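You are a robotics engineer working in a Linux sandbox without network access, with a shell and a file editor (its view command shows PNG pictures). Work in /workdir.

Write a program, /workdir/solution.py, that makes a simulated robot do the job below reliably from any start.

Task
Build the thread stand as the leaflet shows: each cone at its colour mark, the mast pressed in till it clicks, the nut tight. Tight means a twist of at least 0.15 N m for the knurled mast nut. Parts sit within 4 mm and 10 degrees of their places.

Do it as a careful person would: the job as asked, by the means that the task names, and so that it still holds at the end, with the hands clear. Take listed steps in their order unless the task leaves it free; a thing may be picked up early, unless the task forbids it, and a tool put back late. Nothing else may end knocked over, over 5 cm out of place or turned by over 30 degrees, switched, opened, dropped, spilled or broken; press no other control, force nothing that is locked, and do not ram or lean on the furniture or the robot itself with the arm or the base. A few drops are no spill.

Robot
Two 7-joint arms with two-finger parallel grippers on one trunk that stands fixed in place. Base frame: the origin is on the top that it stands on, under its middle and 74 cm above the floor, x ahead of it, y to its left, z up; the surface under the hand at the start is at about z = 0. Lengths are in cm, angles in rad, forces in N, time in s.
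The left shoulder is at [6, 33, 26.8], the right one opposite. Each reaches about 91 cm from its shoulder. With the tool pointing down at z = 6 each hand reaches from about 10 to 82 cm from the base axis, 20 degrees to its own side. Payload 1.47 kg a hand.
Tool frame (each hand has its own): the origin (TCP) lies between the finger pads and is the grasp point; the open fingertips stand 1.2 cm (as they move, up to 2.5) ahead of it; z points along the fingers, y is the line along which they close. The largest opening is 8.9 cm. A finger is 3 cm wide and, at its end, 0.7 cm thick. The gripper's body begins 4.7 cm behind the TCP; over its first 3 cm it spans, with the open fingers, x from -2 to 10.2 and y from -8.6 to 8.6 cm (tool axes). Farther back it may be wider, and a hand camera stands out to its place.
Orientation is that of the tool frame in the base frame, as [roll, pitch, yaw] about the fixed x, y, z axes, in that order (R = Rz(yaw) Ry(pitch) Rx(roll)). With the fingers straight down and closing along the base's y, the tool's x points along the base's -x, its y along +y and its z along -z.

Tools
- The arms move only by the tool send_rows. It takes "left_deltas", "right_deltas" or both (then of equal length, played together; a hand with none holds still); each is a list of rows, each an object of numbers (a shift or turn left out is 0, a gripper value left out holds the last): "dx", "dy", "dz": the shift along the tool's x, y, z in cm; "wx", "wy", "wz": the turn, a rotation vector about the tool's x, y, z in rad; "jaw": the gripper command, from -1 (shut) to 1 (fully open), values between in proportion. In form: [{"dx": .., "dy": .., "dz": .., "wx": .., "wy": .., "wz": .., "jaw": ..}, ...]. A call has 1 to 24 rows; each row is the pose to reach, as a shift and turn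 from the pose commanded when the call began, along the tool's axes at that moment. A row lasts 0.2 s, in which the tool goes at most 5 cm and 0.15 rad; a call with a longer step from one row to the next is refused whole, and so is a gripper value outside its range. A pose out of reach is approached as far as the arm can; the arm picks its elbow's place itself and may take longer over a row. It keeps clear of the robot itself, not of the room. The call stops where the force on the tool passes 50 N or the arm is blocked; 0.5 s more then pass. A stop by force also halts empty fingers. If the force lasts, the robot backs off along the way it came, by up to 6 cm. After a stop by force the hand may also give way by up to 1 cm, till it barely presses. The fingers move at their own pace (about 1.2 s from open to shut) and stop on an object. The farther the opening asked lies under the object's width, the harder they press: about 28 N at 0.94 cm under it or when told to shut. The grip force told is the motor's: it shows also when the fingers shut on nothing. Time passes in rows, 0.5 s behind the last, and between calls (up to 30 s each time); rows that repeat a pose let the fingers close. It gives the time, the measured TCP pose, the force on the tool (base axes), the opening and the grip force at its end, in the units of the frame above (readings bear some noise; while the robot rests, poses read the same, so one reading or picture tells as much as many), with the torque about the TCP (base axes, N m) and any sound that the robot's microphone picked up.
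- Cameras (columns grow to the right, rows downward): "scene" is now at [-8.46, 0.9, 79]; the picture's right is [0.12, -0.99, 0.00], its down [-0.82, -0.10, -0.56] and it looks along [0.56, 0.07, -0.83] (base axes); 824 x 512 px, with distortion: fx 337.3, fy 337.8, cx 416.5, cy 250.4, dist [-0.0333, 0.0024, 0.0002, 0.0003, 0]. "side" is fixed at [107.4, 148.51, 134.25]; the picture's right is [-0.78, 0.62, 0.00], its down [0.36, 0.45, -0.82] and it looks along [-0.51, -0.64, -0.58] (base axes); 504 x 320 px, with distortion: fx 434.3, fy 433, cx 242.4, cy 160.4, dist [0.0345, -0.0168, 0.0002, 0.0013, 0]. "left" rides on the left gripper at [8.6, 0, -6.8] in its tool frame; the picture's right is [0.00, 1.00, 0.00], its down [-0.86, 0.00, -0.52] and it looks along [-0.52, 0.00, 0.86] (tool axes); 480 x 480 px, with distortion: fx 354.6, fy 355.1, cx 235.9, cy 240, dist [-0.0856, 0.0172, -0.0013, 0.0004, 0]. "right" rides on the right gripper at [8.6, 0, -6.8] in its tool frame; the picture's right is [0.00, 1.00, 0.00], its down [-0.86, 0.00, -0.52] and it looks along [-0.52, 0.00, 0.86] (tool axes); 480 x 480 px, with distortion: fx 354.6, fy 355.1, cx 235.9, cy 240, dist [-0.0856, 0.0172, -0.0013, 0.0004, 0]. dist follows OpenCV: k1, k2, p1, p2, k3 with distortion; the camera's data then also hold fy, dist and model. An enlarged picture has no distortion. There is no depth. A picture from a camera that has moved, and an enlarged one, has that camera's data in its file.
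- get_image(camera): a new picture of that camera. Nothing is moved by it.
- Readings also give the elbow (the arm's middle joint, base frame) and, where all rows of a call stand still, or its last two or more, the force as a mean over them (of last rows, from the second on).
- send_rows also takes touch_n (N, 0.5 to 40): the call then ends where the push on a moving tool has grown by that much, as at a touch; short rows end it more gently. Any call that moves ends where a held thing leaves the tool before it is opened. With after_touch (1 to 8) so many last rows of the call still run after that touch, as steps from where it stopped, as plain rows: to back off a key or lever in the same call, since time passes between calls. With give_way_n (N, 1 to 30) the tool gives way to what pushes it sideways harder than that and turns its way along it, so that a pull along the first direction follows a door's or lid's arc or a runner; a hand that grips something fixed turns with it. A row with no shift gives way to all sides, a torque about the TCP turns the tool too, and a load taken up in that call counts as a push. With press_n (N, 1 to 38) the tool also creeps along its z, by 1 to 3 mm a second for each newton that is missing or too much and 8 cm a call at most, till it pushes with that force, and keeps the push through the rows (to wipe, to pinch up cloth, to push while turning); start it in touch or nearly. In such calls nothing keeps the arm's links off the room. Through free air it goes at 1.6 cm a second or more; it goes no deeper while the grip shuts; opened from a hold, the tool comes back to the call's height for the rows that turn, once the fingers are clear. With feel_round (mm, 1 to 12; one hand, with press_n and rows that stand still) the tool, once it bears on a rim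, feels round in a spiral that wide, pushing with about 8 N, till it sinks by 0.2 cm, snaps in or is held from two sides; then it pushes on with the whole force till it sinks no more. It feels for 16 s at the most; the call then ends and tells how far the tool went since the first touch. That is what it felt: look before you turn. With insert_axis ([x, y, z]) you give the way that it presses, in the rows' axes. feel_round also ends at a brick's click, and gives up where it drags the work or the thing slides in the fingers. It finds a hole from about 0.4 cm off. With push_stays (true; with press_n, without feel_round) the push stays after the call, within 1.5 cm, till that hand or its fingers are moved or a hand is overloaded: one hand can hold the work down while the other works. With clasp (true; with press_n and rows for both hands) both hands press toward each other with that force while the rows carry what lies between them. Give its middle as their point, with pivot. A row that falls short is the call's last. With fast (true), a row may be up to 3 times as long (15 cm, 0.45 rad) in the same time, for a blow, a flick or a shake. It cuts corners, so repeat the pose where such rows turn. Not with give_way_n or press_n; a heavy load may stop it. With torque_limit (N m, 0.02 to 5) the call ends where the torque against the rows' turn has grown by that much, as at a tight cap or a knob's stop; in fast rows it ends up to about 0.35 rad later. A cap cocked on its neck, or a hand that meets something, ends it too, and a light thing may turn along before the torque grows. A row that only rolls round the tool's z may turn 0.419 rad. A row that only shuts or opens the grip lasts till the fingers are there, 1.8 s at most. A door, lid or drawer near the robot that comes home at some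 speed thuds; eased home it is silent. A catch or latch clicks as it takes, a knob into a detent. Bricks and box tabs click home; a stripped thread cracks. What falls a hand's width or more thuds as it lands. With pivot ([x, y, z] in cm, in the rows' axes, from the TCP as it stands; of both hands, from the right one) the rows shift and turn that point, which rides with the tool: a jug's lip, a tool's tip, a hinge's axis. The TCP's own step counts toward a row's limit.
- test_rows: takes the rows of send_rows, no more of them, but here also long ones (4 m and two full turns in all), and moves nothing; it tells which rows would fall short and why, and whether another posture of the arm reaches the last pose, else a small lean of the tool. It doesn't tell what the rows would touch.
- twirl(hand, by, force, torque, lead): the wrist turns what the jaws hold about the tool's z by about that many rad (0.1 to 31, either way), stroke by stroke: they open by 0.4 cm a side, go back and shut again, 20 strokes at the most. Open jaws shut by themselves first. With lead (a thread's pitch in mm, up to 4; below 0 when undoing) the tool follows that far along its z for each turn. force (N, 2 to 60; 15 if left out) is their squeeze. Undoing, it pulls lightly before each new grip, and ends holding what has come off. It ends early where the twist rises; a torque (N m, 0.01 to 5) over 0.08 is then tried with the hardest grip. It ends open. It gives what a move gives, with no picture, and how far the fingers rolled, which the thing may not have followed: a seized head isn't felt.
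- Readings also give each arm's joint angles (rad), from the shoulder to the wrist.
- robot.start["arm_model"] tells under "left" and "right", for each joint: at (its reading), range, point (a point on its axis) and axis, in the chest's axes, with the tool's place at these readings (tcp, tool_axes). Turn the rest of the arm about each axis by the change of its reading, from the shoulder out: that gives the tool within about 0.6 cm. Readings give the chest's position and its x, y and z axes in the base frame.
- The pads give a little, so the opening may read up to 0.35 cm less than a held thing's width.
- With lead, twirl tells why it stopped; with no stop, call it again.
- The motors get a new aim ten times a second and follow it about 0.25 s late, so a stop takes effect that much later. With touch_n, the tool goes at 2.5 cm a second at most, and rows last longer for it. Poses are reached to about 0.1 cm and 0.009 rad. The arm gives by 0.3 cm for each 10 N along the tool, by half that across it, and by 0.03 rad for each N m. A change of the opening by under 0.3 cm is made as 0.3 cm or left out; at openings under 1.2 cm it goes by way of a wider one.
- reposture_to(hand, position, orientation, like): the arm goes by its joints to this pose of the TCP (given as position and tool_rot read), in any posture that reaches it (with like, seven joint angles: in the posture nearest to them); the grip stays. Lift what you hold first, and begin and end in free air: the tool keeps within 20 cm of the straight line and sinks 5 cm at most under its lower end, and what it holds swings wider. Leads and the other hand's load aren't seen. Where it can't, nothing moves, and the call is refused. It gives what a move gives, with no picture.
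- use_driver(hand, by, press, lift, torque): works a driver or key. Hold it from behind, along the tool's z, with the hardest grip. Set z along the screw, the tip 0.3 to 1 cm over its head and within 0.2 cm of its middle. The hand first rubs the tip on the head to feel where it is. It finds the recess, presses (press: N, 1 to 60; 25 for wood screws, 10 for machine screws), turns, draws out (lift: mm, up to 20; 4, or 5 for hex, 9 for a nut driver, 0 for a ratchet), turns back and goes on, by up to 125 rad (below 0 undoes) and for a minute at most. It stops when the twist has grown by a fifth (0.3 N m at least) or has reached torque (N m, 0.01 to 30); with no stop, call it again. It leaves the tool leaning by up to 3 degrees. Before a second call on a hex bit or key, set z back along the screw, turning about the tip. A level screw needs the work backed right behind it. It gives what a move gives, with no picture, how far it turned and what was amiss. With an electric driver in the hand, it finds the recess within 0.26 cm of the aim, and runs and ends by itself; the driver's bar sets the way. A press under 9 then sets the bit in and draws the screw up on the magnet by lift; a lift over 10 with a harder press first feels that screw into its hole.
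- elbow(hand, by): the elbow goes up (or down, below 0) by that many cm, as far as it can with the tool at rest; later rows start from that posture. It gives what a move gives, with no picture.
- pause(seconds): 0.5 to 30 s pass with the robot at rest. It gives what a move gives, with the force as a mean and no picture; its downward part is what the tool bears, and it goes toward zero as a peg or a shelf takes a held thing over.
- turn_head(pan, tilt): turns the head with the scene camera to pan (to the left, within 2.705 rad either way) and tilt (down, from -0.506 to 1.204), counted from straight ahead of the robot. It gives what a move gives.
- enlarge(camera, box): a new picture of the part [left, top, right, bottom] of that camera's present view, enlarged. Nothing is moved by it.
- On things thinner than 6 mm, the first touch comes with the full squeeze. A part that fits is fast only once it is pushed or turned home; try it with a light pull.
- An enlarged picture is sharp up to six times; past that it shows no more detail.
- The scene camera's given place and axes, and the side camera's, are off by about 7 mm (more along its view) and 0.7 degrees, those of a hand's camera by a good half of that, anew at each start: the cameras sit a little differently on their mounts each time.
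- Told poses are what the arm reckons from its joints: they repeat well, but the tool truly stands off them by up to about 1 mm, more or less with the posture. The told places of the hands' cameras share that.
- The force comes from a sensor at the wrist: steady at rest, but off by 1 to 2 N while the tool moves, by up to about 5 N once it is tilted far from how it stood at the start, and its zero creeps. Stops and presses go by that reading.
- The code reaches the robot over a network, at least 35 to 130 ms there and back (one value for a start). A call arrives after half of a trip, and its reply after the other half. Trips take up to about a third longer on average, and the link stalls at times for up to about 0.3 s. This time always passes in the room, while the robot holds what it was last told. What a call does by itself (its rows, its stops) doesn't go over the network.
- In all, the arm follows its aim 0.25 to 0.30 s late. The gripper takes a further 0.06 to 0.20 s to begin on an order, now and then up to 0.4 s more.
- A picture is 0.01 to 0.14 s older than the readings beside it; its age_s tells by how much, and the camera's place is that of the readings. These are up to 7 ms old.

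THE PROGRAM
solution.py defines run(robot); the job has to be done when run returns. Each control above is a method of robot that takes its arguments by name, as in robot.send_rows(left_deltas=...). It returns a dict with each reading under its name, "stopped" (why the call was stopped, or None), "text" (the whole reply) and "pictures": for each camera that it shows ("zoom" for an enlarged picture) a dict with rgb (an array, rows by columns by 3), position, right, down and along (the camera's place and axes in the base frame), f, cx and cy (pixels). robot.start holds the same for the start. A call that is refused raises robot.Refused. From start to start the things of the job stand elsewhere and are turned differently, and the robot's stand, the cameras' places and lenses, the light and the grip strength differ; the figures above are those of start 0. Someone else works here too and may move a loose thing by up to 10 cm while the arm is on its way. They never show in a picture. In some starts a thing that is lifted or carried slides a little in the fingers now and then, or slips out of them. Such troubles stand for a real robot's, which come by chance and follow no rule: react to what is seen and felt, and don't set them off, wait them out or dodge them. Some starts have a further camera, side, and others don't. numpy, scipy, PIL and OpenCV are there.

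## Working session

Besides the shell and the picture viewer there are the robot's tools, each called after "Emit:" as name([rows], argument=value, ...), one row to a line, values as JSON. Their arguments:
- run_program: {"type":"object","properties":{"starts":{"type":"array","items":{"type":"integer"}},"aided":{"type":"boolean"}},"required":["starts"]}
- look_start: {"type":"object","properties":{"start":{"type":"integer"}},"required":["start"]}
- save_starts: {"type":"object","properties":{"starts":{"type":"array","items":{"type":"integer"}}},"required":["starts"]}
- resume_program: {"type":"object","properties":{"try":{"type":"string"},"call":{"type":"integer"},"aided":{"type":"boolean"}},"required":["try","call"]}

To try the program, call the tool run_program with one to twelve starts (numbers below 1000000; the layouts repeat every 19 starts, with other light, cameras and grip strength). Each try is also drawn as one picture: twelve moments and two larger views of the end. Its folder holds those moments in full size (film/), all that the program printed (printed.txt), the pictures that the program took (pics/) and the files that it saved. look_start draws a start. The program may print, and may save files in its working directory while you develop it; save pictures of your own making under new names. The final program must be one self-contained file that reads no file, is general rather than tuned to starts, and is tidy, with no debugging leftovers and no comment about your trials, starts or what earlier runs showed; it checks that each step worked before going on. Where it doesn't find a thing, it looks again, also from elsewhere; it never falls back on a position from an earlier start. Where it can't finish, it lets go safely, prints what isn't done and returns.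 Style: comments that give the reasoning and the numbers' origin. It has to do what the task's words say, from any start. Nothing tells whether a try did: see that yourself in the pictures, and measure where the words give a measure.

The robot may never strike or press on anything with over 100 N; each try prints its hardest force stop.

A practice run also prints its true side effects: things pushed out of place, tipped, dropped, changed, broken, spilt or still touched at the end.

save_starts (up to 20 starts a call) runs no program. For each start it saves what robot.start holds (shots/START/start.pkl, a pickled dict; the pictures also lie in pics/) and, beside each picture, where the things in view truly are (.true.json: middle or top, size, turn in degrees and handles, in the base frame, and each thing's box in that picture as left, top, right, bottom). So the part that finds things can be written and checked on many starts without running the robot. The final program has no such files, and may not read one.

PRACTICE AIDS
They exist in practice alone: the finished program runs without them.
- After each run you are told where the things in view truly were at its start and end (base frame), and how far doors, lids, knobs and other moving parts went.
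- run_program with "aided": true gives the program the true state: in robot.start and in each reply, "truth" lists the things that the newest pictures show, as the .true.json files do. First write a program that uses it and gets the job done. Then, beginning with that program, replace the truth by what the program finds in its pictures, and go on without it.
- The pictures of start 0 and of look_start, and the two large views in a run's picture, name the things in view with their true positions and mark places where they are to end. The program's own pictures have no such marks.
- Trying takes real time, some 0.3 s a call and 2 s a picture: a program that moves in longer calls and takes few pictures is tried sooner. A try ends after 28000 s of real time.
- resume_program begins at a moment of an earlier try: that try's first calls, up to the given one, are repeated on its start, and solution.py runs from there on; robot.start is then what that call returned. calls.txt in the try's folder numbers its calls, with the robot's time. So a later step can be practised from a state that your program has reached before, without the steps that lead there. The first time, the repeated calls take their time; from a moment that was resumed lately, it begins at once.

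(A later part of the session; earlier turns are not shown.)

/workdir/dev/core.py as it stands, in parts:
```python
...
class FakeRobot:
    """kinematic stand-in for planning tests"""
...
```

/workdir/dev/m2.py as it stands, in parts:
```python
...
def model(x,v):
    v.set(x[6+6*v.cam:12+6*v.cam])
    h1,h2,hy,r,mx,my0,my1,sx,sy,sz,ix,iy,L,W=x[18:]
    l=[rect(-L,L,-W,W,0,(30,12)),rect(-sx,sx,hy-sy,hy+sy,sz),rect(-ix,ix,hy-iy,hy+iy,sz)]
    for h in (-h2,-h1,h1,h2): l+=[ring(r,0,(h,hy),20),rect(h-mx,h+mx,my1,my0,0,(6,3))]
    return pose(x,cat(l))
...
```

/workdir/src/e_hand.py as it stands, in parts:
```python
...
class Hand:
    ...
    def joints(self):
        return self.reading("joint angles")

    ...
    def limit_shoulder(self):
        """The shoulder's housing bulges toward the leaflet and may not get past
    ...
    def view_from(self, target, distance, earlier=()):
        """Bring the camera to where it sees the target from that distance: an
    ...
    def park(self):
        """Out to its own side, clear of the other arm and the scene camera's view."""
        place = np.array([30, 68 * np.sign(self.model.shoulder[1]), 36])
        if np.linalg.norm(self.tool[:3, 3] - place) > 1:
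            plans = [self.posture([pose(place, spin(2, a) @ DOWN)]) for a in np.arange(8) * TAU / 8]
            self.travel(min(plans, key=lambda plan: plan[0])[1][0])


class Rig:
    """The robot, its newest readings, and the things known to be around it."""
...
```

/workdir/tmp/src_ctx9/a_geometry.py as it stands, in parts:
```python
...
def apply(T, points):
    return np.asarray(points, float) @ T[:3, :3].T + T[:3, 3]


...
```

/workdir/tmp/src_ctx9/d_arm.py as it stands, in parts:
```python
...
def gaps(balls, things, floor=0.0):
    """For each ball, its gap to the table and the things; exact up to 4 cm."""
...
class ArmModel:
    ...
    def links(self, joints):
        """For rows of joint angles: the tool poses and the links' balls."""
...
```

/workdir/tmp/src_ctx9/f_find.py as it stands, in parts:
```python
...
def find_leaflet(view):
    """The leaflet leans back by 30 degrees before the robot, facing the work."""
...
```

```bash
cd /workdir; cat dev/pic.py; cat dev/t_118.py | head -40; cat dev/core.py; cat dev/mo.py; ls runs/035_start121/pics | tail -8; cat runs/035_start121/pics/$(ls runs/035_start121/pics | grep json | tail -1)
```

```text
# rebuild a job from the pictures of a final-build try (no tape)
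exec(open('/workdir/dev/replay.py').read().split("if __name__")[0])
import json
LOGF=sys.stdout
def pic(folder,n):
    f=glob.glob(f'/workdir/runs/{folder}/pics/{n}*.png' if isinstance(n,str) else f'/workdir/runs/{folder}/pics/{n:03d}_*.png')[0]
    p=json.load(open(f[:-3]+'json')); p['rgb']=cv2.imread(f)[...,::-1]; return p
class Fake:
    class Refused(Exception): pass
    def __init__(s,folder):
        T=next(tape(30)); s.start=unpacked(T[2]); s.folder=folder; s.queue=[]
    def put(s,*a): pass
    def pause(s,**k): return {}
    def enlarge(s,camera,**k): p=pic(s.folder,s.queue.pop(0)); return {'pictures':{'zoom':p,camera:p}}
    get_image=enlarge
def fake_job(folder):
    robot=Fake(folder); job=Job(robot)
    for c in ('left','right','scene'): robot.start['pictures'][c]=pic(folder,'000_'+c)
    rig=job.rig; rig.last=dict(robot.start); rig.first_view=rig.view('scene',robot.start['pictures']['scene'],rig.scene_mount)
    for h in rig.hands: put_hand(h,pose((26,60*np.sign(h.model.shoulder[1]),36),DOWN))
    return job
def put_hand(hand,tool,opening=None):
    L=hand.rig.last; n=hand.name
    L[n+'_position']=tool[:3,3].tolist(); L[n+'_tool_rot']=Rotation.from_matrix(tool[:3,:3]).as_euler('xyz').tolist()
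    q=hand.model.postures(tool); L[n+'_joint angles']=q[hand.model.strain(q).argmin()].tolist()
    if opening is not None: L[n+'_gripper_width']=opening
    hand.aim=hand.tool
def at_pic(hand,n,opening=None):
    p=pic(hand.rig.robot.folder,n); put_hand(hand,View(p,hand.mount).told@inverse(hand.camera),opening); return p
def hand_view(hand,n,opening=None):
    p=at_pic(hand,n,opening); return hand.rig.view(hand.name,p,hand.mount)
def scene_view(rig,n): return rig.view('scene',pic(rig.robot.folder,n),rig.scene_mount)
def calib(hand,base,ns,bare):
    views=[hand_view(hand,n,8.88) for n in ns]; s=[x for v in views if (x:=sight(base,v))]
    b=hand_view(hand,bare,8.88); b.balls=None
    return base.at(calibrate(s,HAND_MOUNT,[1.5,1.5,0,.002,.002,.05],[(b,Thing('fingers',hand.tool))]*3)@base.pose)
exec(open('/workdir/dev/pic.py').read())
job=fake_job('031_start118'); rig=job.rig; L,R=rig.hands
base=Thing('base',pose((48.2,-13.1,0),spin(2,np.pi)))
base=calib(R,base,[38,42,46,49,53],54); print(base.middle,R.mount)
put_hand(R,pose((26,-60,36),DOWN))
calibrate([s for n in (58,59,60) if (s:=sight(base,scene_view(rig,n)))],SCENE_MOUNT); print(rig.scene_mount)
job.stand=[base]; rig.things=[base]
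for k,(a,b,c,d) in enumerate([(100,101,104,105),(131,132,135,137),(162,163,167,168),(192,193,197,198)]):
    step=job.step; R.held=Thing('pin',inverse(pose((0,0,8.39),DOWN))); R.held_width=.99
    for again,ns in enumerate(((a,b),(c,d))):
        at_pic(R,ns[0],0.99); rig.robot.queue=list(ns)
        place,entry=gauge(R,base,base,apply(base.pose,(step.x,ROW_Y,step.entry)),again); job.move_stand(place)
    p=job.placed(step); job.stand.append(p); rig.things.append(p)
R.held=Thing('pin',inverse(pose((0,0,8.39),DOWN))); stand=job.stand[:4]; rig.things=stand
vs=[hand_view(R,197,.99),scene_view(rig,198)]; ld=R.load; pads=R.tool@pose(1.2*UP)
fl=ld.at(pads@twist(np.r_[-1.339,0,1.035,0,np.radians(15.41),0])@inverse(pads)@ld.pose)
for t in (ld,fl): print([(len(v.edges(t,stand)),round(support(t,[v],stand)[0],2)) for v in vs], t.pose[:3,3])
sheet([crop(v,[t],stand,600) for t in (ld,fl) for v in vs],2)
import glob,pickle,time,json,sys,os
for _f in sorted(glob.glob('/workdir/src/*.py')): exec(compile(open(_f).read(),_f,'exec'))
np.set_printoptions(precision=2,suppress=True,linewidth=170)
def overlay(view,things,k=1.0,label='',dots=True):
    im=cv2.resize(view.rgb[...,::-1].astype(np.uint8),None,fx=k,fy=k,interpolation=cv2.INTER_CUBIC if k>1 else cv2.INTER_AREA)
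    for t in things:
        e=view.edges(t,[o for o in things if o is not t and np.linalg.norm(o.middle-t.middle)<15])
        for p in (view.project(apply(t.pose,e[:,:3]))+.5)*k-.5: cv2.circle(im,tuple((p*16).round().astype(int)),10,(255,255,0),-1,cv2.LINE_AA,4)
    cv2.putText(im,str(label),(3,16),0,0.55,(0,0,255),2); return im
def sheet(ims,cols,name='/workdir/tmp/m.jpg'):
    h=max(i.shape[0] for i in ims); w=max(i.shape[1] for i in ims); rows=-(-len(ims)//cols); out=np.zeros((rows*h,cols*w,3),np.uint8)
    for n,i in enumerate(ims): out[n//cols*h:n//cols*h+i.shape[0],n%cols*w:n%cols*w+i.shape[1]]=i
    cv2.imwrite(name,out,[1,90])
def start(st): return pickle.load(open(f'/workdir/shots/{st}/start.pkl','rb'))
def truth(st): return json.load(open(f'/workdir/shots/{st%19}/pics/000_scene.true.json'))['things']
class FakeRobot:
    """kinematic stand-in for planning tests"""
    class Refused(Exception): pass
    def __init__(s,st): s.start=start(st); s.state=dict(s.start); s.n=0
    def reposture_to(s,hand,position,orientation,like):
        s.n+=1; s.state=dict(s.state); s.state.update({hand+'_position':position,hand+'_tool_rot':orientation,hand+'_joint angles':like,'stopped':None}); return s.state
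    def pause(s,seconds): return s.state
def find_leaflet_dev(view):
    c=[slide(Thing('leaflet', pose((27,0,.3), spin(2,yaw)@spin(2,np.pi/2)@spin(0,-0.53))),view,9) for yaw in np.arange(-.24,.241,.02)]
    t=max(c,key=lambda t:support(t,[view])[0]); return refine(t,[view],[1,1,0,0,0,.03],reaches=(.6,.4,.3))
def rundir(run,st): return f'/workdir/runs/{run:03d}_start{st}'
def load_views(run,st):
    log=pickle.load(open(rundir(run,st)+'/views.pkl','rb')); mounts={c:np.zeros(6) for c in ('scene','left','right')}; out=[]
    for e in log:
        p=dict(e['picture']); p['rgb']=cv2.imdecode(p['rgb'],1)
        v=View(p,mounts[e['camera']],[],e['balls']); v.camera,v.tag,v.last=e['camera'],e['tag'],e['last']; out.append(v)
    return out,mounts
def tool_of(v,name=None):
    n=name or v.camera; return pose(v.last[n+'_position'],Rotation.from_euler('xyz',v.last[n+'_tool_rot']).as_matrix())
def survey_run(st): return 7 if st in (0,9) else 8 if st<=10 else 9
NOM=pose((8.65,0,-6.73),spin(1,-np.arcsin(.5164))@spin(2,np.pi/2))
def survey_views(st):
    V,M=load_views(survey_run(st),st)
    for v in V:
        if v.camera!='scene': v.told[:3,3]=tool_of(v)[:3,3]+v.told[:3,:3]@NOM[:3,:3].T@NOM[:3,3]
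    return V,M
def crop(view,things,centre,half,size=400,label='',dots=True):
    c=view.project(np.array(centre,float)); h=half*view.scale(np.array(centre,float)); k=size/(2*h)
    A=np.array([[k,0,size/2-k*c[0]],[0,k,size/2-k*c[1]]]); im=cv2.warpAffine(view.rgb[...,::-1].astype(np.uint8),A,(size,size),flags=cv2.INTER_CUBIC)
    for t in things:
        e=view.edges(t,[o for o in things if o is not t and np.linalg.norm(o.middle-t.middle)<15])
        for p in view.project(apply(t.pose,e[:,:3]))@A[:,:2].T+A[:,2]: cv2.circle(im,tuple((p*16).round().astype(int)),12,(255,255,0),-1,cv2.LINE_AA,4)
    cv2.putText(im,str(label),(3,16),0,0.55,(0,0,255),2); return im
KIND={'thread stand base':'base','spool pin':'pin','white cone saucer':'saucer','black cone holder':'holder','red thread cone':'red','yellow thread cone':'yellow','teal thread cone':'teal'}
def calibrated(st):
    V,M=survey_views(st); c=pickle.load(open('/workdir/dev/cal.pkl','rb'))[st]
    for k in M: M[k][:]=c['M'][k]
    return V,[Thing(k,p) for k,p in c['things']]
def found(st):
    V,M=survey_views(st); c=pickle.load(open(f'/workdir/tmp/found{st}.pkl','rb'))
    for k in M: M[k][:]=c['M'][k]
    T=[Thing(k,p) for k,p in c['things']]
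    for v in V: v.blockers=[T[0]]
    return V,M,T
def tape(run):
    f=open(glob.glob(f'/workdir/runs/{int(run):03d}_*/tape.pkl')[0] if not isinstance(run,str) else run,'rb')
    while True:
        try: yield pickle.load(f)
        except EOFError: return
def note(*a,draw=None): pass
import sys,glob,cv2,numpy as np
# usage: mo.py folder cols size n1 n2 ...
d='/workdir/runs/'+sys.argv[1]; cols=int(sys.argv[2]); size=int(sys.argv[3]); ims=[]
for n in sys.argv[4:]:
    f=glob.glob(f'{d}/pics/{int(n):03d}_*.png')[0]
    im=cv2.imread(f); s=size/max(im.shape[:2]); im=cv2.resize(im,None,fx=s,fy=s,interpolation=cv2.INTER_AREA if s<1 else cv2.INTER_CUBIC)
    c=np.zeros((size,size,3),np.uint8); c[:im.shape[0],:im.shape[1]]=im[:size,:size]
    cv2.putText(c,n,(3,16),0,0.55,(0,0,255),2); ims.append(c)
while len(ims)%cols: ims.append(np.zeros_like(ims[0]))
cv2.imwrite('/workdir/tmp/m.jpg',np.vstack([np.hstack(ims[i:i+cols]) for i in range(0,len(ims),cols)]),[1,92])
132_zoom.json
132_zoom.png
136_zoom.json
136_zoom.png
137_zoom.json
137_zoom.png
146_zoom.json
146_zoom.png
{"position": [51.11, 13.54, 27.7], "right": [0.2229, -0.9749, 0.0014], "down": [-0.8402, -0.1914, 0.5075], "along": [-0.4945, -0.1143, -0.8617], "f": 1236.1, "cx": 232.5, "cy": 437.3, "age_s": 0.043}
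```

Emit:
save_starts(starts=[121,122,127])

```text
shots/121: start.pkl, pics/000_scene.true.json, pics/000_right.true.json, pics/000_left.true.json, pics/000_side.true.json
shots/122: start.pkl, pics/000_scene.true.json, pics/000_right.true.json, pics/000_left.true.json, pics/000_side.true.json
shots/127: start.pkl, pics/000_scene.true.json, pics/000_right.true.json, pics/000_left.true.json, pics/000_side.true.json
```

```bash
cd /workdir; cat src/f_find.py | sed -n 1,400p | grep -n "def \|park\|view_from" ; sed -n '/^def overview/,/^def /p;/^def survey/,/^def [a-z]*(/p' src/f_find.py src/h_track.py; sed -n '/^def spot/,/^def height_above/p' src/h_track.py; sed -n '/^def support/,/^def /p' src/c_vision.py; ls runs/035_start128/pics | tail -40 | grep png | tr '\n' ' '; ls runs/035_start137/pics | tail -60 | grep png | tr '\n' ' '
```

```text
11:def lies(kind):
13:    def headings(count, whole=TAU):
32:def ground_height(places, known, inset=0.0):
43:def settled(thing, known):
59:def near(thing, things, gap=14.0):
65:def hiders(thing, things):
69:def colouring(thing, views, others=()):
77:def own_support(thing, views, known):
94:def evidence(thing, views, others):
109:def search(kind, views, known, count=1, around=None):
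198:def pin_on_end(views, known):
213:def find_leaflet(view):
222:def find_board(views, side):
247:def furnishings(board, views):
254:def calibrate(sightings, mount_sigma, thing_sigma=np.zeros(6), anchors=()):
264:    def place(x, k):
268:    def misses(x):
279:def sight(thing, view):
def overview(rig):
    """The table in three enlarged pictures, with both arms out of the way."""
    for hand in rig.hands:
        hand.park()
    return [rig.look("scene", rig.scene_mount, corners((48.5, y, 4), (21.5, 28, 4))) for y in (40, 0, -40)]


def close_ups(hand, targets, half=None):
def survey(rig):
    """Find the leaflet, the base, the boards and the parts, and on the way
    calibrate all three cameras. Gives the base and the order of its marks."""
    if not rig.things:
        leaflet = find_leaflet(rig.first_view) or find_leaflet(rig.look("scene", rig.scene_mount))
        if leaflet is None:
            raise Trouble("the leaflet isn't seen, so the arms can't be kept off it")
        rig.things = [leaflet]
        for hand in rig.hands:
            hand.limit_shoulder()
    base = find_base(rig)
    (by_left, from_left), (by_right, from_right) = (calibrate_hand(hand, base) for hand in rig.hands)
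    base.pose = between(by_left.pose, by_right.pose, 0.5)
    wide = overview(rig)
    sightings = [sighting for view in wide if (sighting := sight(base, view))]
    if not sightings or np.linalg.norm(by_left.middle - by_right.middle) > 0.5:
        raise Trouble("the cameras don't agree on where the base is")
    calibrate(sightings, SCENE_MOUNT)

    # The boards, as the hands see them, then fix the scene camera far from the base too.
    sightings = [(view, base, base.pose) for view, _, _ in sightings]
    boards, views = [], list(wide)
    for side in (1, -1):
        rough = find_board(wide, side)
        close = look_around(rig, rough.middle if rough else (47, 38 * side))
        board = find_board(close, side) or rough
        views += close
        boards += [board] if board else []
        sightings += [(view, board, rough.pose) for view in wide if rough and support(board, [view])[1] > 0.3]
    calibrate(sightings, SCENE_MOUNT)
    rig.things = [find_leaflet(rig.first_view) or rig.things[0], base]
    rig.things += boards + [thing for board in boards for thing in furnishings(board, views)]
    for kind, count in PARTS.items():
        add_parts(rig, kind, count, views)
    note("survey scene", rig.scene_mount * np.repeat([10, 1000], 3), "missing", missing(rig), draw=(views, rig.things[1:], []))  #DEV
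    return base, read_marks(base, from_left + from_right)


def add_parts(rig, kind, count, views, around=None):
    """Seek so many more parts of a kind. Pins are first sought in their cups."""
    things, wanted = rig.things, len(rig.things) + count

    def try_pin(place):
        pin = Thing("pin", place)
        others = hiders(pin, things)
        pin = refine(pin, views, [0.1, 0.1, 0, 0.02, 0.02, 0], others)
        if (len(things) < wanted and support(pin, views, others)[0] > enough(pin)
                and all(np.linalg.norm(other.middle - pin.middle) > 1 for other in others)):
            things.append(pin)

    for cup in [thing for thing in things if thing.kind == "cup" and kind == "pin"]:
        try_pin(cup.pose)
    if len(things) < wanted:
        things += [settled(thing, things) for thing in search(kind, views, things, wanted - len(things), around)]
    if len(things) < wanted and kind == "pin" and (place := pin_on_end(views, things)) is not None:
        try_pin(place)


def confirmed(thing, views, things):
def spot(hand, part):
    """A part's pose, fitted anew to one picture, or None if it isn't about
    where it was. What bears the part gives the depth that one picture lacks."""
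    things, view = hand.rig.things, glance(hand, part)
    if view is None:
        return part.pose
    others = hiders(part, things)
    lean = min(0.04, 0.07 / part.shape.radius)       # a long part's is known best, and would upset its ends most
    fits = []
    for guess in (part, slide(part, view, 0.8, others)):
        rough = refine(guess, [view], [0.3, 0.3, 0.05, lean, lean, 0.1], others, (0.2, 0.12, 0.08))
        fits.append(refine(settled(rough, things), [view], [0.3, 0.3, 0, 0, 0, 0.1], others, (0.08, 0.05)))
    seen = max(fits, key=lambda fit: support(fit, [view], others)[0])
    note("spot", part.kind, seen.middle, seen.middle - part.middle, "sup %.2f %.2f" % support(seen, [view], others), draw=([view], [seen], others))  #DEV
    return seen.pose if support(seen, [view], others)[0] > enough(seen) else None


def height_above(part, views, things):
def support(thing, views, others=()):
    """How well the pictures' edges bear a guess out, from 0 for none to 1, and
    the share of its edges that the best picture shows."""
    values, share = [], 0.0
    for view in views:
        every = thing.shape.edges(undo(thing.pose, view.eye[:3, 3]))
        edges = every[view.shows(apply(thing.pose, every[:, :3]), others)]
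        share = max(share, len(edges) / max(len(every), 1))
        if len(edges):
            values.append(view.agreement(*view.outline(thing.pose, edges), 0.03 * view.scale(thing.middle)))
    return (float(np.concatenate(values).mean()) if values else 0.0), share


def best_shift(sightings, reach, axes=np.eye(3)[:2]):
411_zoom.png 417_zoom.png 418_zoom.png 422_zoom.png 423_zoom.png 424_zoom.png 437_zoom.png 438_zoom.png 439_zoom.png 443_zoom.png 452_zoom.png 453_zoom.png 458_zoom.png 459_zoom.png 460_zoom.png 465_zoom.png 466_zoom.png 470_zoom.png 471_zoom.png 472_zoom.png 543_zoom.png 552_zoom.png 553_zoom.png 554_zoom.png 557_right.png 560_right.png 564_right.png 568_zoom.png 571_zoom.png 572_zoom.png 573_zoom.png 576_right.png 579_right.png 582_right.png 588_left.png 591_left.png 594_left.png 597_left.png 600_left.png 603_left.png 606_left.png 609_left.png 612_left.png 618_zoom.png 627_zoom.png 628_zoom.png 629_zoom.png 632_right.png 635_right.png 638_right.png 
```

```bash
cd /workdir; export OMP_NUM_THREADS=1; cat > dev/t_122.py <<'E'
exec(open('/workdir/dev/core.py').read())
import sys
for st in map(int,sys.argv[1:]):
    robot=FakeRobot(st); rig=Rig(robot); L,R=rig.hands
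    leaf=find_leaflet(rig.first_view); rig.things=[leaf]
    for h in rig.hands: h.limit_shoulder()
    print(st,'leaflet',apply(leaf.pose,leaf.shape.hull)[[0,-1]].ravel(),'lim',L.model.limits[0],R.model.limits[0])
    L.park(); R.park(); print(' parked',L.joints,R.joints)
    for h in rig.hands:
        for tgt in ((45,0,2),(40,30*np.sign(h.model.shoulder[1]),2)):
            t0=time.time()
            try: h.view_from(np.array(tgt,float),30); print('  view',h.name,h.joints,'%.1fs'%(time.time()-t0))
            except Trouble as t: print('  T',t)
            try: h.park(); print('  park',h.joints)
            except Trouble as t: print('  T',t)
E
(timeout 200 python3 dev/t_122.py 121 127 > tmp/o1.txt 2>&1 &); timeout 200 python3 dev/t_122.py 122; sleep 5; cat tmp/o1.txt; sed -n '/^class ArmModel/,$p' src/d_arm.py
```

```text
122 leaflet [ 26.64 -22.05   0.4   10.33  19.59  25.82] lim [-3.05  3.05] [-0.01  3.05]
 parked [-1.21 -0.18  0.21  1.85  0.04  1.47  2.14] [ 0.45 -0.53 -1.08  1.83 -0.46  1.58 -2.14]
the left arm has no free way
the left arm has no free way
the left arm has no free way
the left arm has no free way
  T the left camera can't be brought to look there
  park [-1.21 -0.18  0.21  1.85  0.04  1.47  2.14]
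the left arm has no free way
the left arm has no free way
the left arm has no free way
the left arm has no free way
  T the left camera can't be brought to look there
  park [-1.21 -0.18  0.21  1.85  0.04  1.47  2.14]
  view right [ 0.67  0.24 -0.02  1.73  0.16  1.36 -2.53] 0.1s
  park [ 0.45 -0.53 -1.08  1.83 -0.46  1.58 -2.14]
  view right [ 0.56 -0.36 -0.47  2.36 -0.01  1.3  -2.49] 0.1s
  park [ 0.45 -0.53 -1.08  1.83 -0.46  1.58 -2.14]
121 leaflet [ 29.   -19.57   0.4   11.46  21.56  25.82] lim [-0.11  3.05] [-3.05  3.05]
 parked [ 0.39 -0.48 -1.05  1.83 -0.41  1.56 -2.18] [-1.48 -0.2   0.45  1.85  0.09  1.47 -2.62]
  view left [ 0.68  0.24 -0.02  1.74  0.16  1.36 -2.53] 0.1s
  park [ 0.39 -0.48 -1.05  1.83 -0.41  1.56 -2.18]
  view left [ 0.41 -0.34 -0.34  2.36  0.03  1.3  -2.53] 0.1s
  park [ 0.39 -0.48 -1.05  1.83 -0.41  1.56 -2.18]
  view right [ 0.44  0.25  0.25  1.74  0.1   1.35 -2.49] 0.1s
  park [-1.48 -0.2   0.45  1.85  0.09  1.47 -2.62]
  view right [ 0.1  -0.31 -0.05  2.36  0.12  1.31 -2.62] 0.1s
  park [-1.48 -0.2   0.45  1.85  0.09  1.47 -2.62]
127 leaflet [ 28.9  -22.03   0.4   12.13  19.42  25.82] lim [-3.05  3.05] [-0.29  3.05]
 parked [-0.9  -0.18 -0.06  1.85 -0.01  1.47 -2.53] [ 0.23 -0.38 -0.98  1.84 -0.31  1.52 -2.27]
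  view left [ 0.46  0.25  0.23  1.74  0.1   1.35 -2.49] 0.1s
  park [-0.9  -0.18 -0.06  1.85 -0.01  1.47 -2.53]
  view left [ 0.08 -0.32 -0.04  2.36  0.12  1.3  -2.62] 0.1s
  park [-0.9  -0.18 -0.06  1.85 -0.01  1.47 -2.53]
  view right [ 0.68  0.24 -0.02  1.74  0.16  1.36 -2.53] 0.1s
  park [ 0.23 -0.38 -0.98  1.84 -0.31  1.52 -2.27]
  view right [ 0.25 -0.32 -0.2   2.36  0.08  1.3  -2.57] 0.1s
  park [ 0.23 -0.38 -0.98  1.84 -0.31  1.52 -2.27]
class ArmModel:
    """Kinematics of one arm. Joint angles are as the robot reads them."""

    def __init__(self, start, name):
        model = start["arm_model"][name]
        self.shoulder = np.add(model["point"][0], start["chest position"])
        self.limits = np.array(model["range"])
        # The left arm counts its joints about z the other way round.
        self.signs = np.where(np.arange(7) % 2, 1.0, np.sign(model["axis"][0][2]))

    def strain(self, joints):
        """How ill a posture suits fine work: joints near their ends, the arm
        nearly straight, the wrist straight or folded, the elbow swung out."""
        q = np.atleast_2d(joints)
        spare = np.minimum(q - self.limits[:, 0], self.limits[:, 1] - q)
        cost = 25 * (np.maximum(0.45 - spare, 0) ** 2).sum(1) + 8 * np.maximum(1.05 - q[:, 3], 0) ** 2
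        cost += 8 * np.maximum(0.45 - abs(q[:, 5]), 0) ** 2 + 3 * np.maximum(abs(q[:, 5] - 0.7) - 1.5, 0) ** 2
        cost += 0.15 * q[:, 2] ** 2 + 0.05 * q[:, 4] ** 2 + 0.3 * np.maximum(abs(q[:, 0]) - 1.3, 0) ** 2
        return np.where((spare.min(1) > 0.1) & (q[:, 3] > STRETCHED + 0.2), cost, np.inf)

    def links(self, joints):
        """For rows of joint angles: the tool poses and the links' balls."""
        q = np.atleast_2d(joints) * self.signs
        turn, origin, balls = np.eye(3), np.tile(self.shoulder, (len(q), 1)), []
        for i in range(7):
            if i == 3:
                origin = origin + turn @ UPPER_ARM
            elif i == 4:
                origin = origin + turn @ FOREARM
            elif i == 6:
                origin = origin + turn @ HAND
            turn = turn @ spin(1 if i % 2 else 2, q[:, i])
            for x, y, z, radius in LINK_BALLS.get(i + 1, ()):
                balls.append(np.c_[origin + turn @ np.array([x, y * self.signs[0], z]), np.full(len(q), radius)])
        tools = np.tile(np.eye(4), (len(q), 1, 1))
        tools[:, :3, :3], tools[:, :3, 3] = turn @ spin(2, np.pi), origin
        return tools, np.stack(balls, 1)

    def tool(self, joints):
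        return self.links(joints)[0][0]

    def raised(self, joints, by):
        """The nearest posture that has the tool so much higher, if there is one."""
        found = self.postures(shifted(self.tool(joints), by * UP))
        return min(found, key=lambda q: np.linalg.norm(q - joints), default=joints)

    def postures(self, tool):
        """All postures that reach a tool pose, one family for each angle of the
        last joint. That angle fixes the wrist, its distance from the shoulder
        fixes the elbow's bend, and the elbow has to swing round to where the
        fifth axis is square to the sixth."""
        q7 = np.linspace(*self.limits[6], 141)
        R6 = tool[:3, :3] @ spin(2, np.pi - q7)
        wrist = tool[:3, 3] - R6 @ HAND - self.shoulder
        a, b = np.linalg.norm(UPPER_ARM), np.linalg.norm(FOREARM)
        bend = ((wrist ** 2).sum(1) - a * a - b * b) / (2 * a * b)
        q4 = STRETCHED + np.arccos(np.clip(bend, -1, 1))
        span = UPPER_ARM + spin(1, q4) @ FOREARM
        slope = np.arctan2(span[:, 0], span[:, 2])
        along, sixth = unit(wrist), R6[:, :, 1]
        shared = (along * sixth).sum(1)
        across = sixth - shared[:, None] * along
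        swing = -shared / np.tan(q4 - slope) / (np.linalg.norm(across, axis=1) + 1e-9)
        ok = np.tile((abs(bend) < 1) & (abs(swing) < 1), 2)
        swing = np.clip(swing, -1, 1)[:, None]
        across = unit(across)
        aside = np.sqrt(1 - swing ** 2) * np.cross(along, across)
        out = np.vstack([swing * across + aside, swing * across - aside])[ok]
        along, slope, q4, q7, R6 = (np.concatenate([v, v])[ok] for v in (along, slope, q4, q7, R6))
        R3 = np.stack([out, np.cross(along, out), along], -1) @ spin(1, -slope)
        rest = (R3 @ spin(1, q4)).transpose(0, 2, 1) @ R6
        q5, q6 = np.arctan2(-rest[:, 0, 1], rest[:, 1, 1]), np.arctan2(-rest[:, 2, 0], rest[:, 2, 2])
        q6 = np.where(q6 < -np.pi / 2 - 0.5, q6 + TAU, q6)
        found = [np.c_[np.arctan2(s * R3[:, 1, 2], s * R3[:, 0, 2]), s * np.arccos(np.clip(R3[:, 2, 2], -1, 1)),
                       np.arctan2(s * R3[:, 2, 1], -s * R3[:, 2, 0]), q4, q5, q6, q7] for s in (1, -1)]
        q = np.vstack(found) * self.signs
        return q[((q > self.limits[:, 0]) & (q < self.limits[:, 1])).all(1)]
```

```bash
cd /workdir; python3 dev/mo.py 035_start128 4 450 417 418 437 438 452 453 465 466
```

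```text
(no output)
```

View /workdir/tmp/m.jpg

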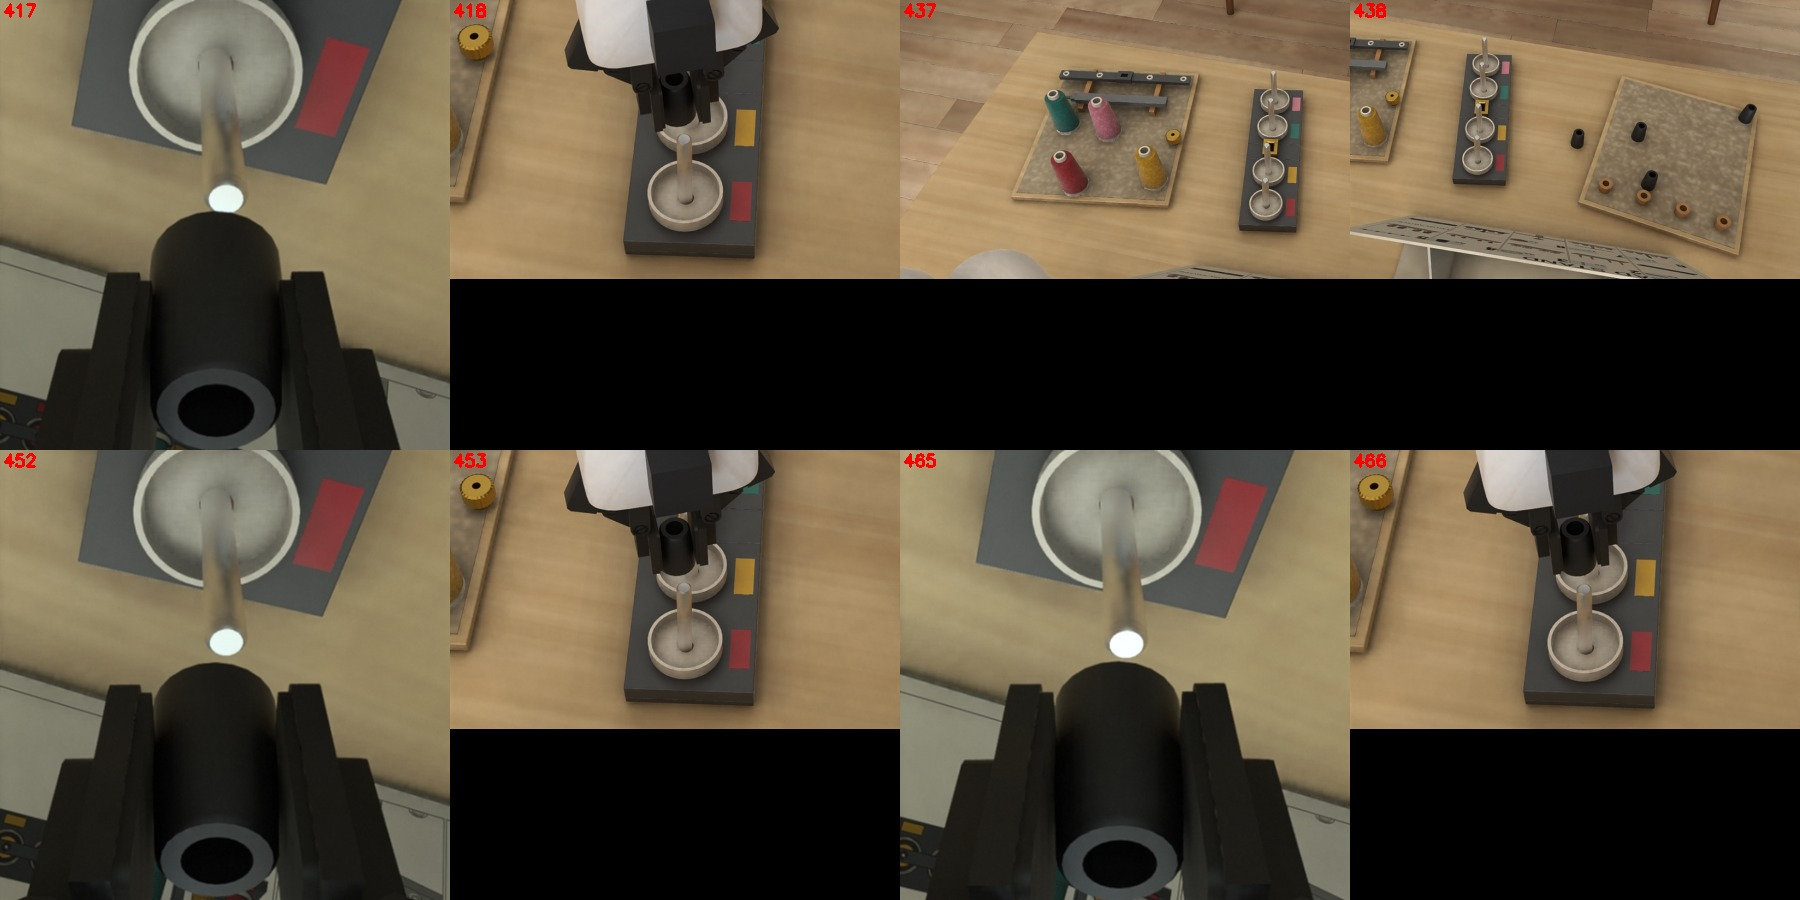

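```bash
cd /workdir; export OMP_NUM_THREADS=1; grep -n -A14 "^LINK_BALLS" src/d_arm.py; cat > dev/t_sh.py <<'E'
exec(open('/workdir/dev/core.py').read())
import sys
np.set_printoptions(linewidth=220)
for st in map(int,sys.argv[1:]):
    robot=FakeRobot(st); rig=Rig(robot); L,R=rig.hands
    leaf=find_leaflet(rig.first_view); rig.things=[leaf]
    for h in rig.hands:
        out=[]
        for q2 in (0,-0.2,-0.6,0.4):
            Q=np.zeros((60,7)); Q[:,0]=np.linspace(1,-2,60); Q[:,1]=q2; Q[:,3]=1.85; Q[:,5]=1.47
            g=gaps(h.model.links(Q)[1][:,:6],rig.things); i,j=np.unravel_index(g.argmin(),g.shape)
            out.append('%.2f@%.2f b%d'%(g.min(),Q[i,0],j))
        q=h.joints[0]; h.limit_shoulder()
        print(st,h.name,'q1 %.2f lim %.2f'%(q,h.model.limits[0,0]),out,flush=True)
E
(python3 dev/t_sh.py 0 1 2 3 4 5 6 7 8 9 10 > tmp/o1.txt 2>&1 &); python3 dev/t_sh.py 121 122 127 11 12 13 14 15 16 17 18; sleep 3; cat tmp/o1.txt; python3 dev/mo.py 035_start137 5 380 $(ls runs/035_start137/pics | grep png | cut -c1-3 | awk '$1>215 && $1<400' | head -30 | tr '\n' ' ')
```

```text
19:LINK_BALLS = {
20-    2: [(0, 0, 0, 5.5), (0, 7.5, 0, 5), (1, 7, 6, 5.8), (1.5, 6.5, 12, 6.2), (1.5, 0, 12, 6), (1, 0, 18, 5.5)],
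21-    3: [(1, 0, 23, 5), (5.25, 0, 29.3, 5.5)],
22-    4: [(0, -7, 0, 5), (-7.75, -6, 1, 5), (-7.75, 0, 3, 5), (-7.75, 0, 9, 4.7), (-7.75, 0, 15, 4.7)],
23-    5: [(0, 0, -14, 4.5), (0, -3, -10, 4), (0, -6.5, -6, 3.7), (0, -6.5, 0, 4)],
24-    6: [(0, 0, 0, 4.5), (-4, 0, 0, 4.5), (-7.6, 0, -0.5, 4.2), (-7.6, 0, 3.5, 4.2),
25-        (-4, 0, 3, 4), (-7.6, 0, 7.5, 4.2)],
26-}
27-# The open gripper with its camera in a few balls, for keeping it off the robot.
28-ROUGH_GRIPPER = np.array([(0, 0, -16, 4.9), (0, 0, -9.5, 5.6), (0, 5, -5, 3.8), (0, -5, -5, 3.8), (0, 3.3, 0, 3.3),
29-                          (0, -3.3, 0, 3.3), (9.3, 0, -8.2, 2.3), (6, 0, -10.5, 2)])
30-
31-
32-def carried(tools, balls):
33-    """Balls given in the tool frame, at one tool pose or at an array of them."""
121 left q1 0.71 lim -0.11 ['0.28@-0.42 b1', '0.28@-0.42 b1', '0.28@-0.42 b1', '0.28@-0.42 b1']
121 right q1 0.52 lim -3.05 ['2.32@-0.53 b1', '2.32@-0.53 b1', '2.32@-0.53 b1', '2.32@-0.53 b1']
122 left q1 -1.35 lim -3.05 ['1.67@-0.32 b1', '1.67@-0.32 b1', '1.67@-0.32 b1', '1.67@-0.32 b1']
122 right q1 0.55 lim -0.01 ['-0.55@-0.47 b1', '-0.55@-0.47 b1', '-0.55@-0.47 b1', '-0.55@-0.47 b1']
127 left q1 0.96 lim -3.05 ['2.45@-0.42 b1', '2.45@-0.42 b1', '2.45@-0.42 b1', '2.45@-0.42 b1']
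127 right q1 0.66 lim -0.29 ['0.49@-0.63 b1', '0.49@-0.63 b1', '0.49@-0.63 b1', '0.49@-0.63 b1']
11 left q1 -0.09 lim -0.19 ['-2.75@-0.73 b1', '-2.75@-0.73 b1', '-2.75@-0.73 b1', '-2.75@-0.73 b1']
11 right q1 0.76 lim -3.05 ['21.30@1.00 b0', '21.30@1.00 b0', '7.59@-0.58 b2', '6.97@0.08 b2']
12 left q1 -0.91 lim -3.05 ['4.40@-0.32 b1', '4.40@-0.32 b1', '4.40@-0.32 b1', '4.40@-0.32 b1']
12 right q1 0.39 lim -0.32 ['-0.77@-0.78 b1', '-0.77@-0.78 b1', '-0.77@-0.78 b1', '-0.77@-0.78 b1']
13 left q1 0.81 lim -0.32 ['1.58@-0.42 b1', '1.58@-0.42 b1', '1.58@-0.42 b1', '1.58@-0.42 b1']
13 right q1 0.66 lim -0.47 ['1.38@-0.63 b1', '1.38@-0.63 b1', '1.38@-0.63 b1', '1.38@-0.63 b1']
14 left q1 1.14 lim 0.03 ['-2.17@-0.58 b1', '-2.17@-0.58 b1', '-2.17@-0.58 b1', '-2.17@-0.58 b1']
14 right q1 1.84 lim -3.05 ['5.04@-0.47 b1', '5.04@-0.47 b1', '5.04@-0.47 b1', '5.04@-0.47 b1']
15 left q1 -0.79 lim -3.05 ['4.88@-0.37 b1', '4.88@-0.37 b1', '4.88@-0.37 b1', '4.88@-0.37 b1']
15 right q1 0.52 lim 0.01 ['-2.37@-0.63 b1', '-2.37@-0.63 b1', '-2.37@-0.63 b1', '-2.37@-0.63 b1']
16 left q1 -0.78 lim -3.05 ['3.02@-0.42 b1', '3.02@-0.42 b1', '3.02@-0.42 b1', '3.02@-0.42 b1']
16 right q1 0.63 lim -0.17 ['-0.51@-0.63 b1', '-0.51@-0.63 b1', '-0.51@-0.63 b1', '-0.51@-0.63 b1']
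17 left q1 1.04 lim -0.36 ['1.78@-0.42 b1', '1.78@-0.42 b1', '1.78@-0.42 b1', '1.78@-0.42 b1']
17 right q1 0.75 lim -0.22 ['0.46@-0.53 b1', '0.46@-0.53 b1', '0.46@-0.53 b1', '0.46@-0.53 b1']
18 left q1 0.63 lim -3.05 ['5.01@-0.32 b1', '5.01@-0.32 b1', '5.01@-0.32 b1', '5.01@-0.32 b1']
18 right q1 0.94 lim -0.12 ['-1.95@-0.73 b1', '-1.95@-0.73 b1', '-1.95@-0.73 b1', '-1.95@-0.73 b1']
0 left q1 0.03 lim -0.30 ['-0.62@-0.78 b1', '-0.62@-0.78 b1', '-0.62@-0.78 b1', '-0.62@-0.78 b1']
0 right q1 0.68 lim -3.05 ['4.14@-0.32 b1', '4.14@-0.32 b1', '4.14@-0.32 b1', '4.14@-0.32 b1']
1 left q1 -0.15 lim -0.29 ['-0.94@-0.83 b1', '-0.94@-0.83 b1', '-0.94@-0.83 b1', '-0.94@-0.83 b1']
1 right q1 0.83 lim -3.05 ['4.96@-0.37 b1', '4.96@-0.37 b1', '4.96@-0.37 b1', '4.96@-0.37 b1']
2 left q1 -1.21 lim -3.05 ['7.54@-0.02 b2', '7.81@-0.12 b2', '6.72@-0.68 b2', '6.27@0.03 b2']
2 right q1 0.50 lim -0.00 ['-2.92@-0.68 b1', '-2.92@-0.68 b1', '-2.92@-0.68 b1', '-2.92@-0.68 b1']
3 left q1 1.06 lim -0.13 ['-0.35@-0.58 b1', '-0.35@-0.58 b1', '-0.35@-0.58 b1', '-0.35@-0.58 b1']
3 right q1 0.76 lim -3.05 ['2.74@-0.42 b1', '2.74@-0.42 b1', '2.74@-0.42 b1', '2.74@-0.42 b1']
4 left q1 1.21 lim -0.29 ['-1.09@-0.78 b1', '-1.09@-0.78 b1', '-1.09@-0.78 b1', '-1.09@-0.78 b1']
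4 right q1 0.50 lim -3.05 ['5.06@-0.42 b1', '5.06@-0.42 b1', '5.06@-0.42 b1', '5.06@-0.42 b1']
5 left q1 -0.26 lim -0.36 ['-1.57@-0.73 b1', '-1.57@-0.73 b1', '-1.57@-0.73 b1', '-1.57@-0.73 b1']
5 right q1 0.61 lim -3.05 ['4.82@-0.37 b1', '4.82@-0.37 b1', '4.82@-0.37 b1', '4.82@-0.37 b1']
6 left q1 1.00 lim -0.23 ['1.83@-0.27 b1', '1.83@-0.27 b1', '1.83@-0.27 b1', '1.83@-0.27 b1']
6 right q1 0.58 lim -0.07 ['-0.50@-0.53 b1', '-0.50@-0.53 b1', '-0.50@-0.53 b1', '-0.50@-0.53 b1']
7 left q1 1.19 lim -0.20 ['1.38@-0.37 b1', '1.38@-0.37 b1', '1.38@-0.37 b1', '1.38@-0.37 b1']
7 right q1 0.56 lim -0.23 ['0.62@-0.53 b1', '0.62@-0.53 b1', '0.62@-0.53 b1', '0.62@-0.53 b1']
8 left q1 -0.98 lim -3.05 ['2.65@-0.32 b1', '2.65@-0.32 b1', '2.65@-0.32 b1', '2.65@-0.32 b1']
8 right q1 0.68 lim 0.06 ['-1.31@-0.47 b1', '-1.31@-0.47 b1', '-1.31@-0.47 b1', '-1.31@-0.47 b1']
9 left q1 -0.86 lim -3.05 ['4.84@-0.37 b1', '4.84@-0.37 b1', '4.84@-0.37 b1', '4.84@-0.37 b1']
9 right q1 0.38 lim 0.07 ['-2.60@-0.58 b1', '-2.60@-0.58 b1', '-2.60@-0.58 b1', '-2.60@-0.58 b1']
10 left q1 0.94 lim -0.07 ['0.37@-0.37 b1', '0.37@-0.37 b1', '0.37@-0.37 b1', '0.37@-0.37 b1']
10 right q1 0.55 lim -3.05 ['2.33@-0.58 b1', '2.33@-0.58 b1', '2.33@-0.58 b1', '2.33@-0.58 b1']
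```

View /workdir/tmp/m.jpg

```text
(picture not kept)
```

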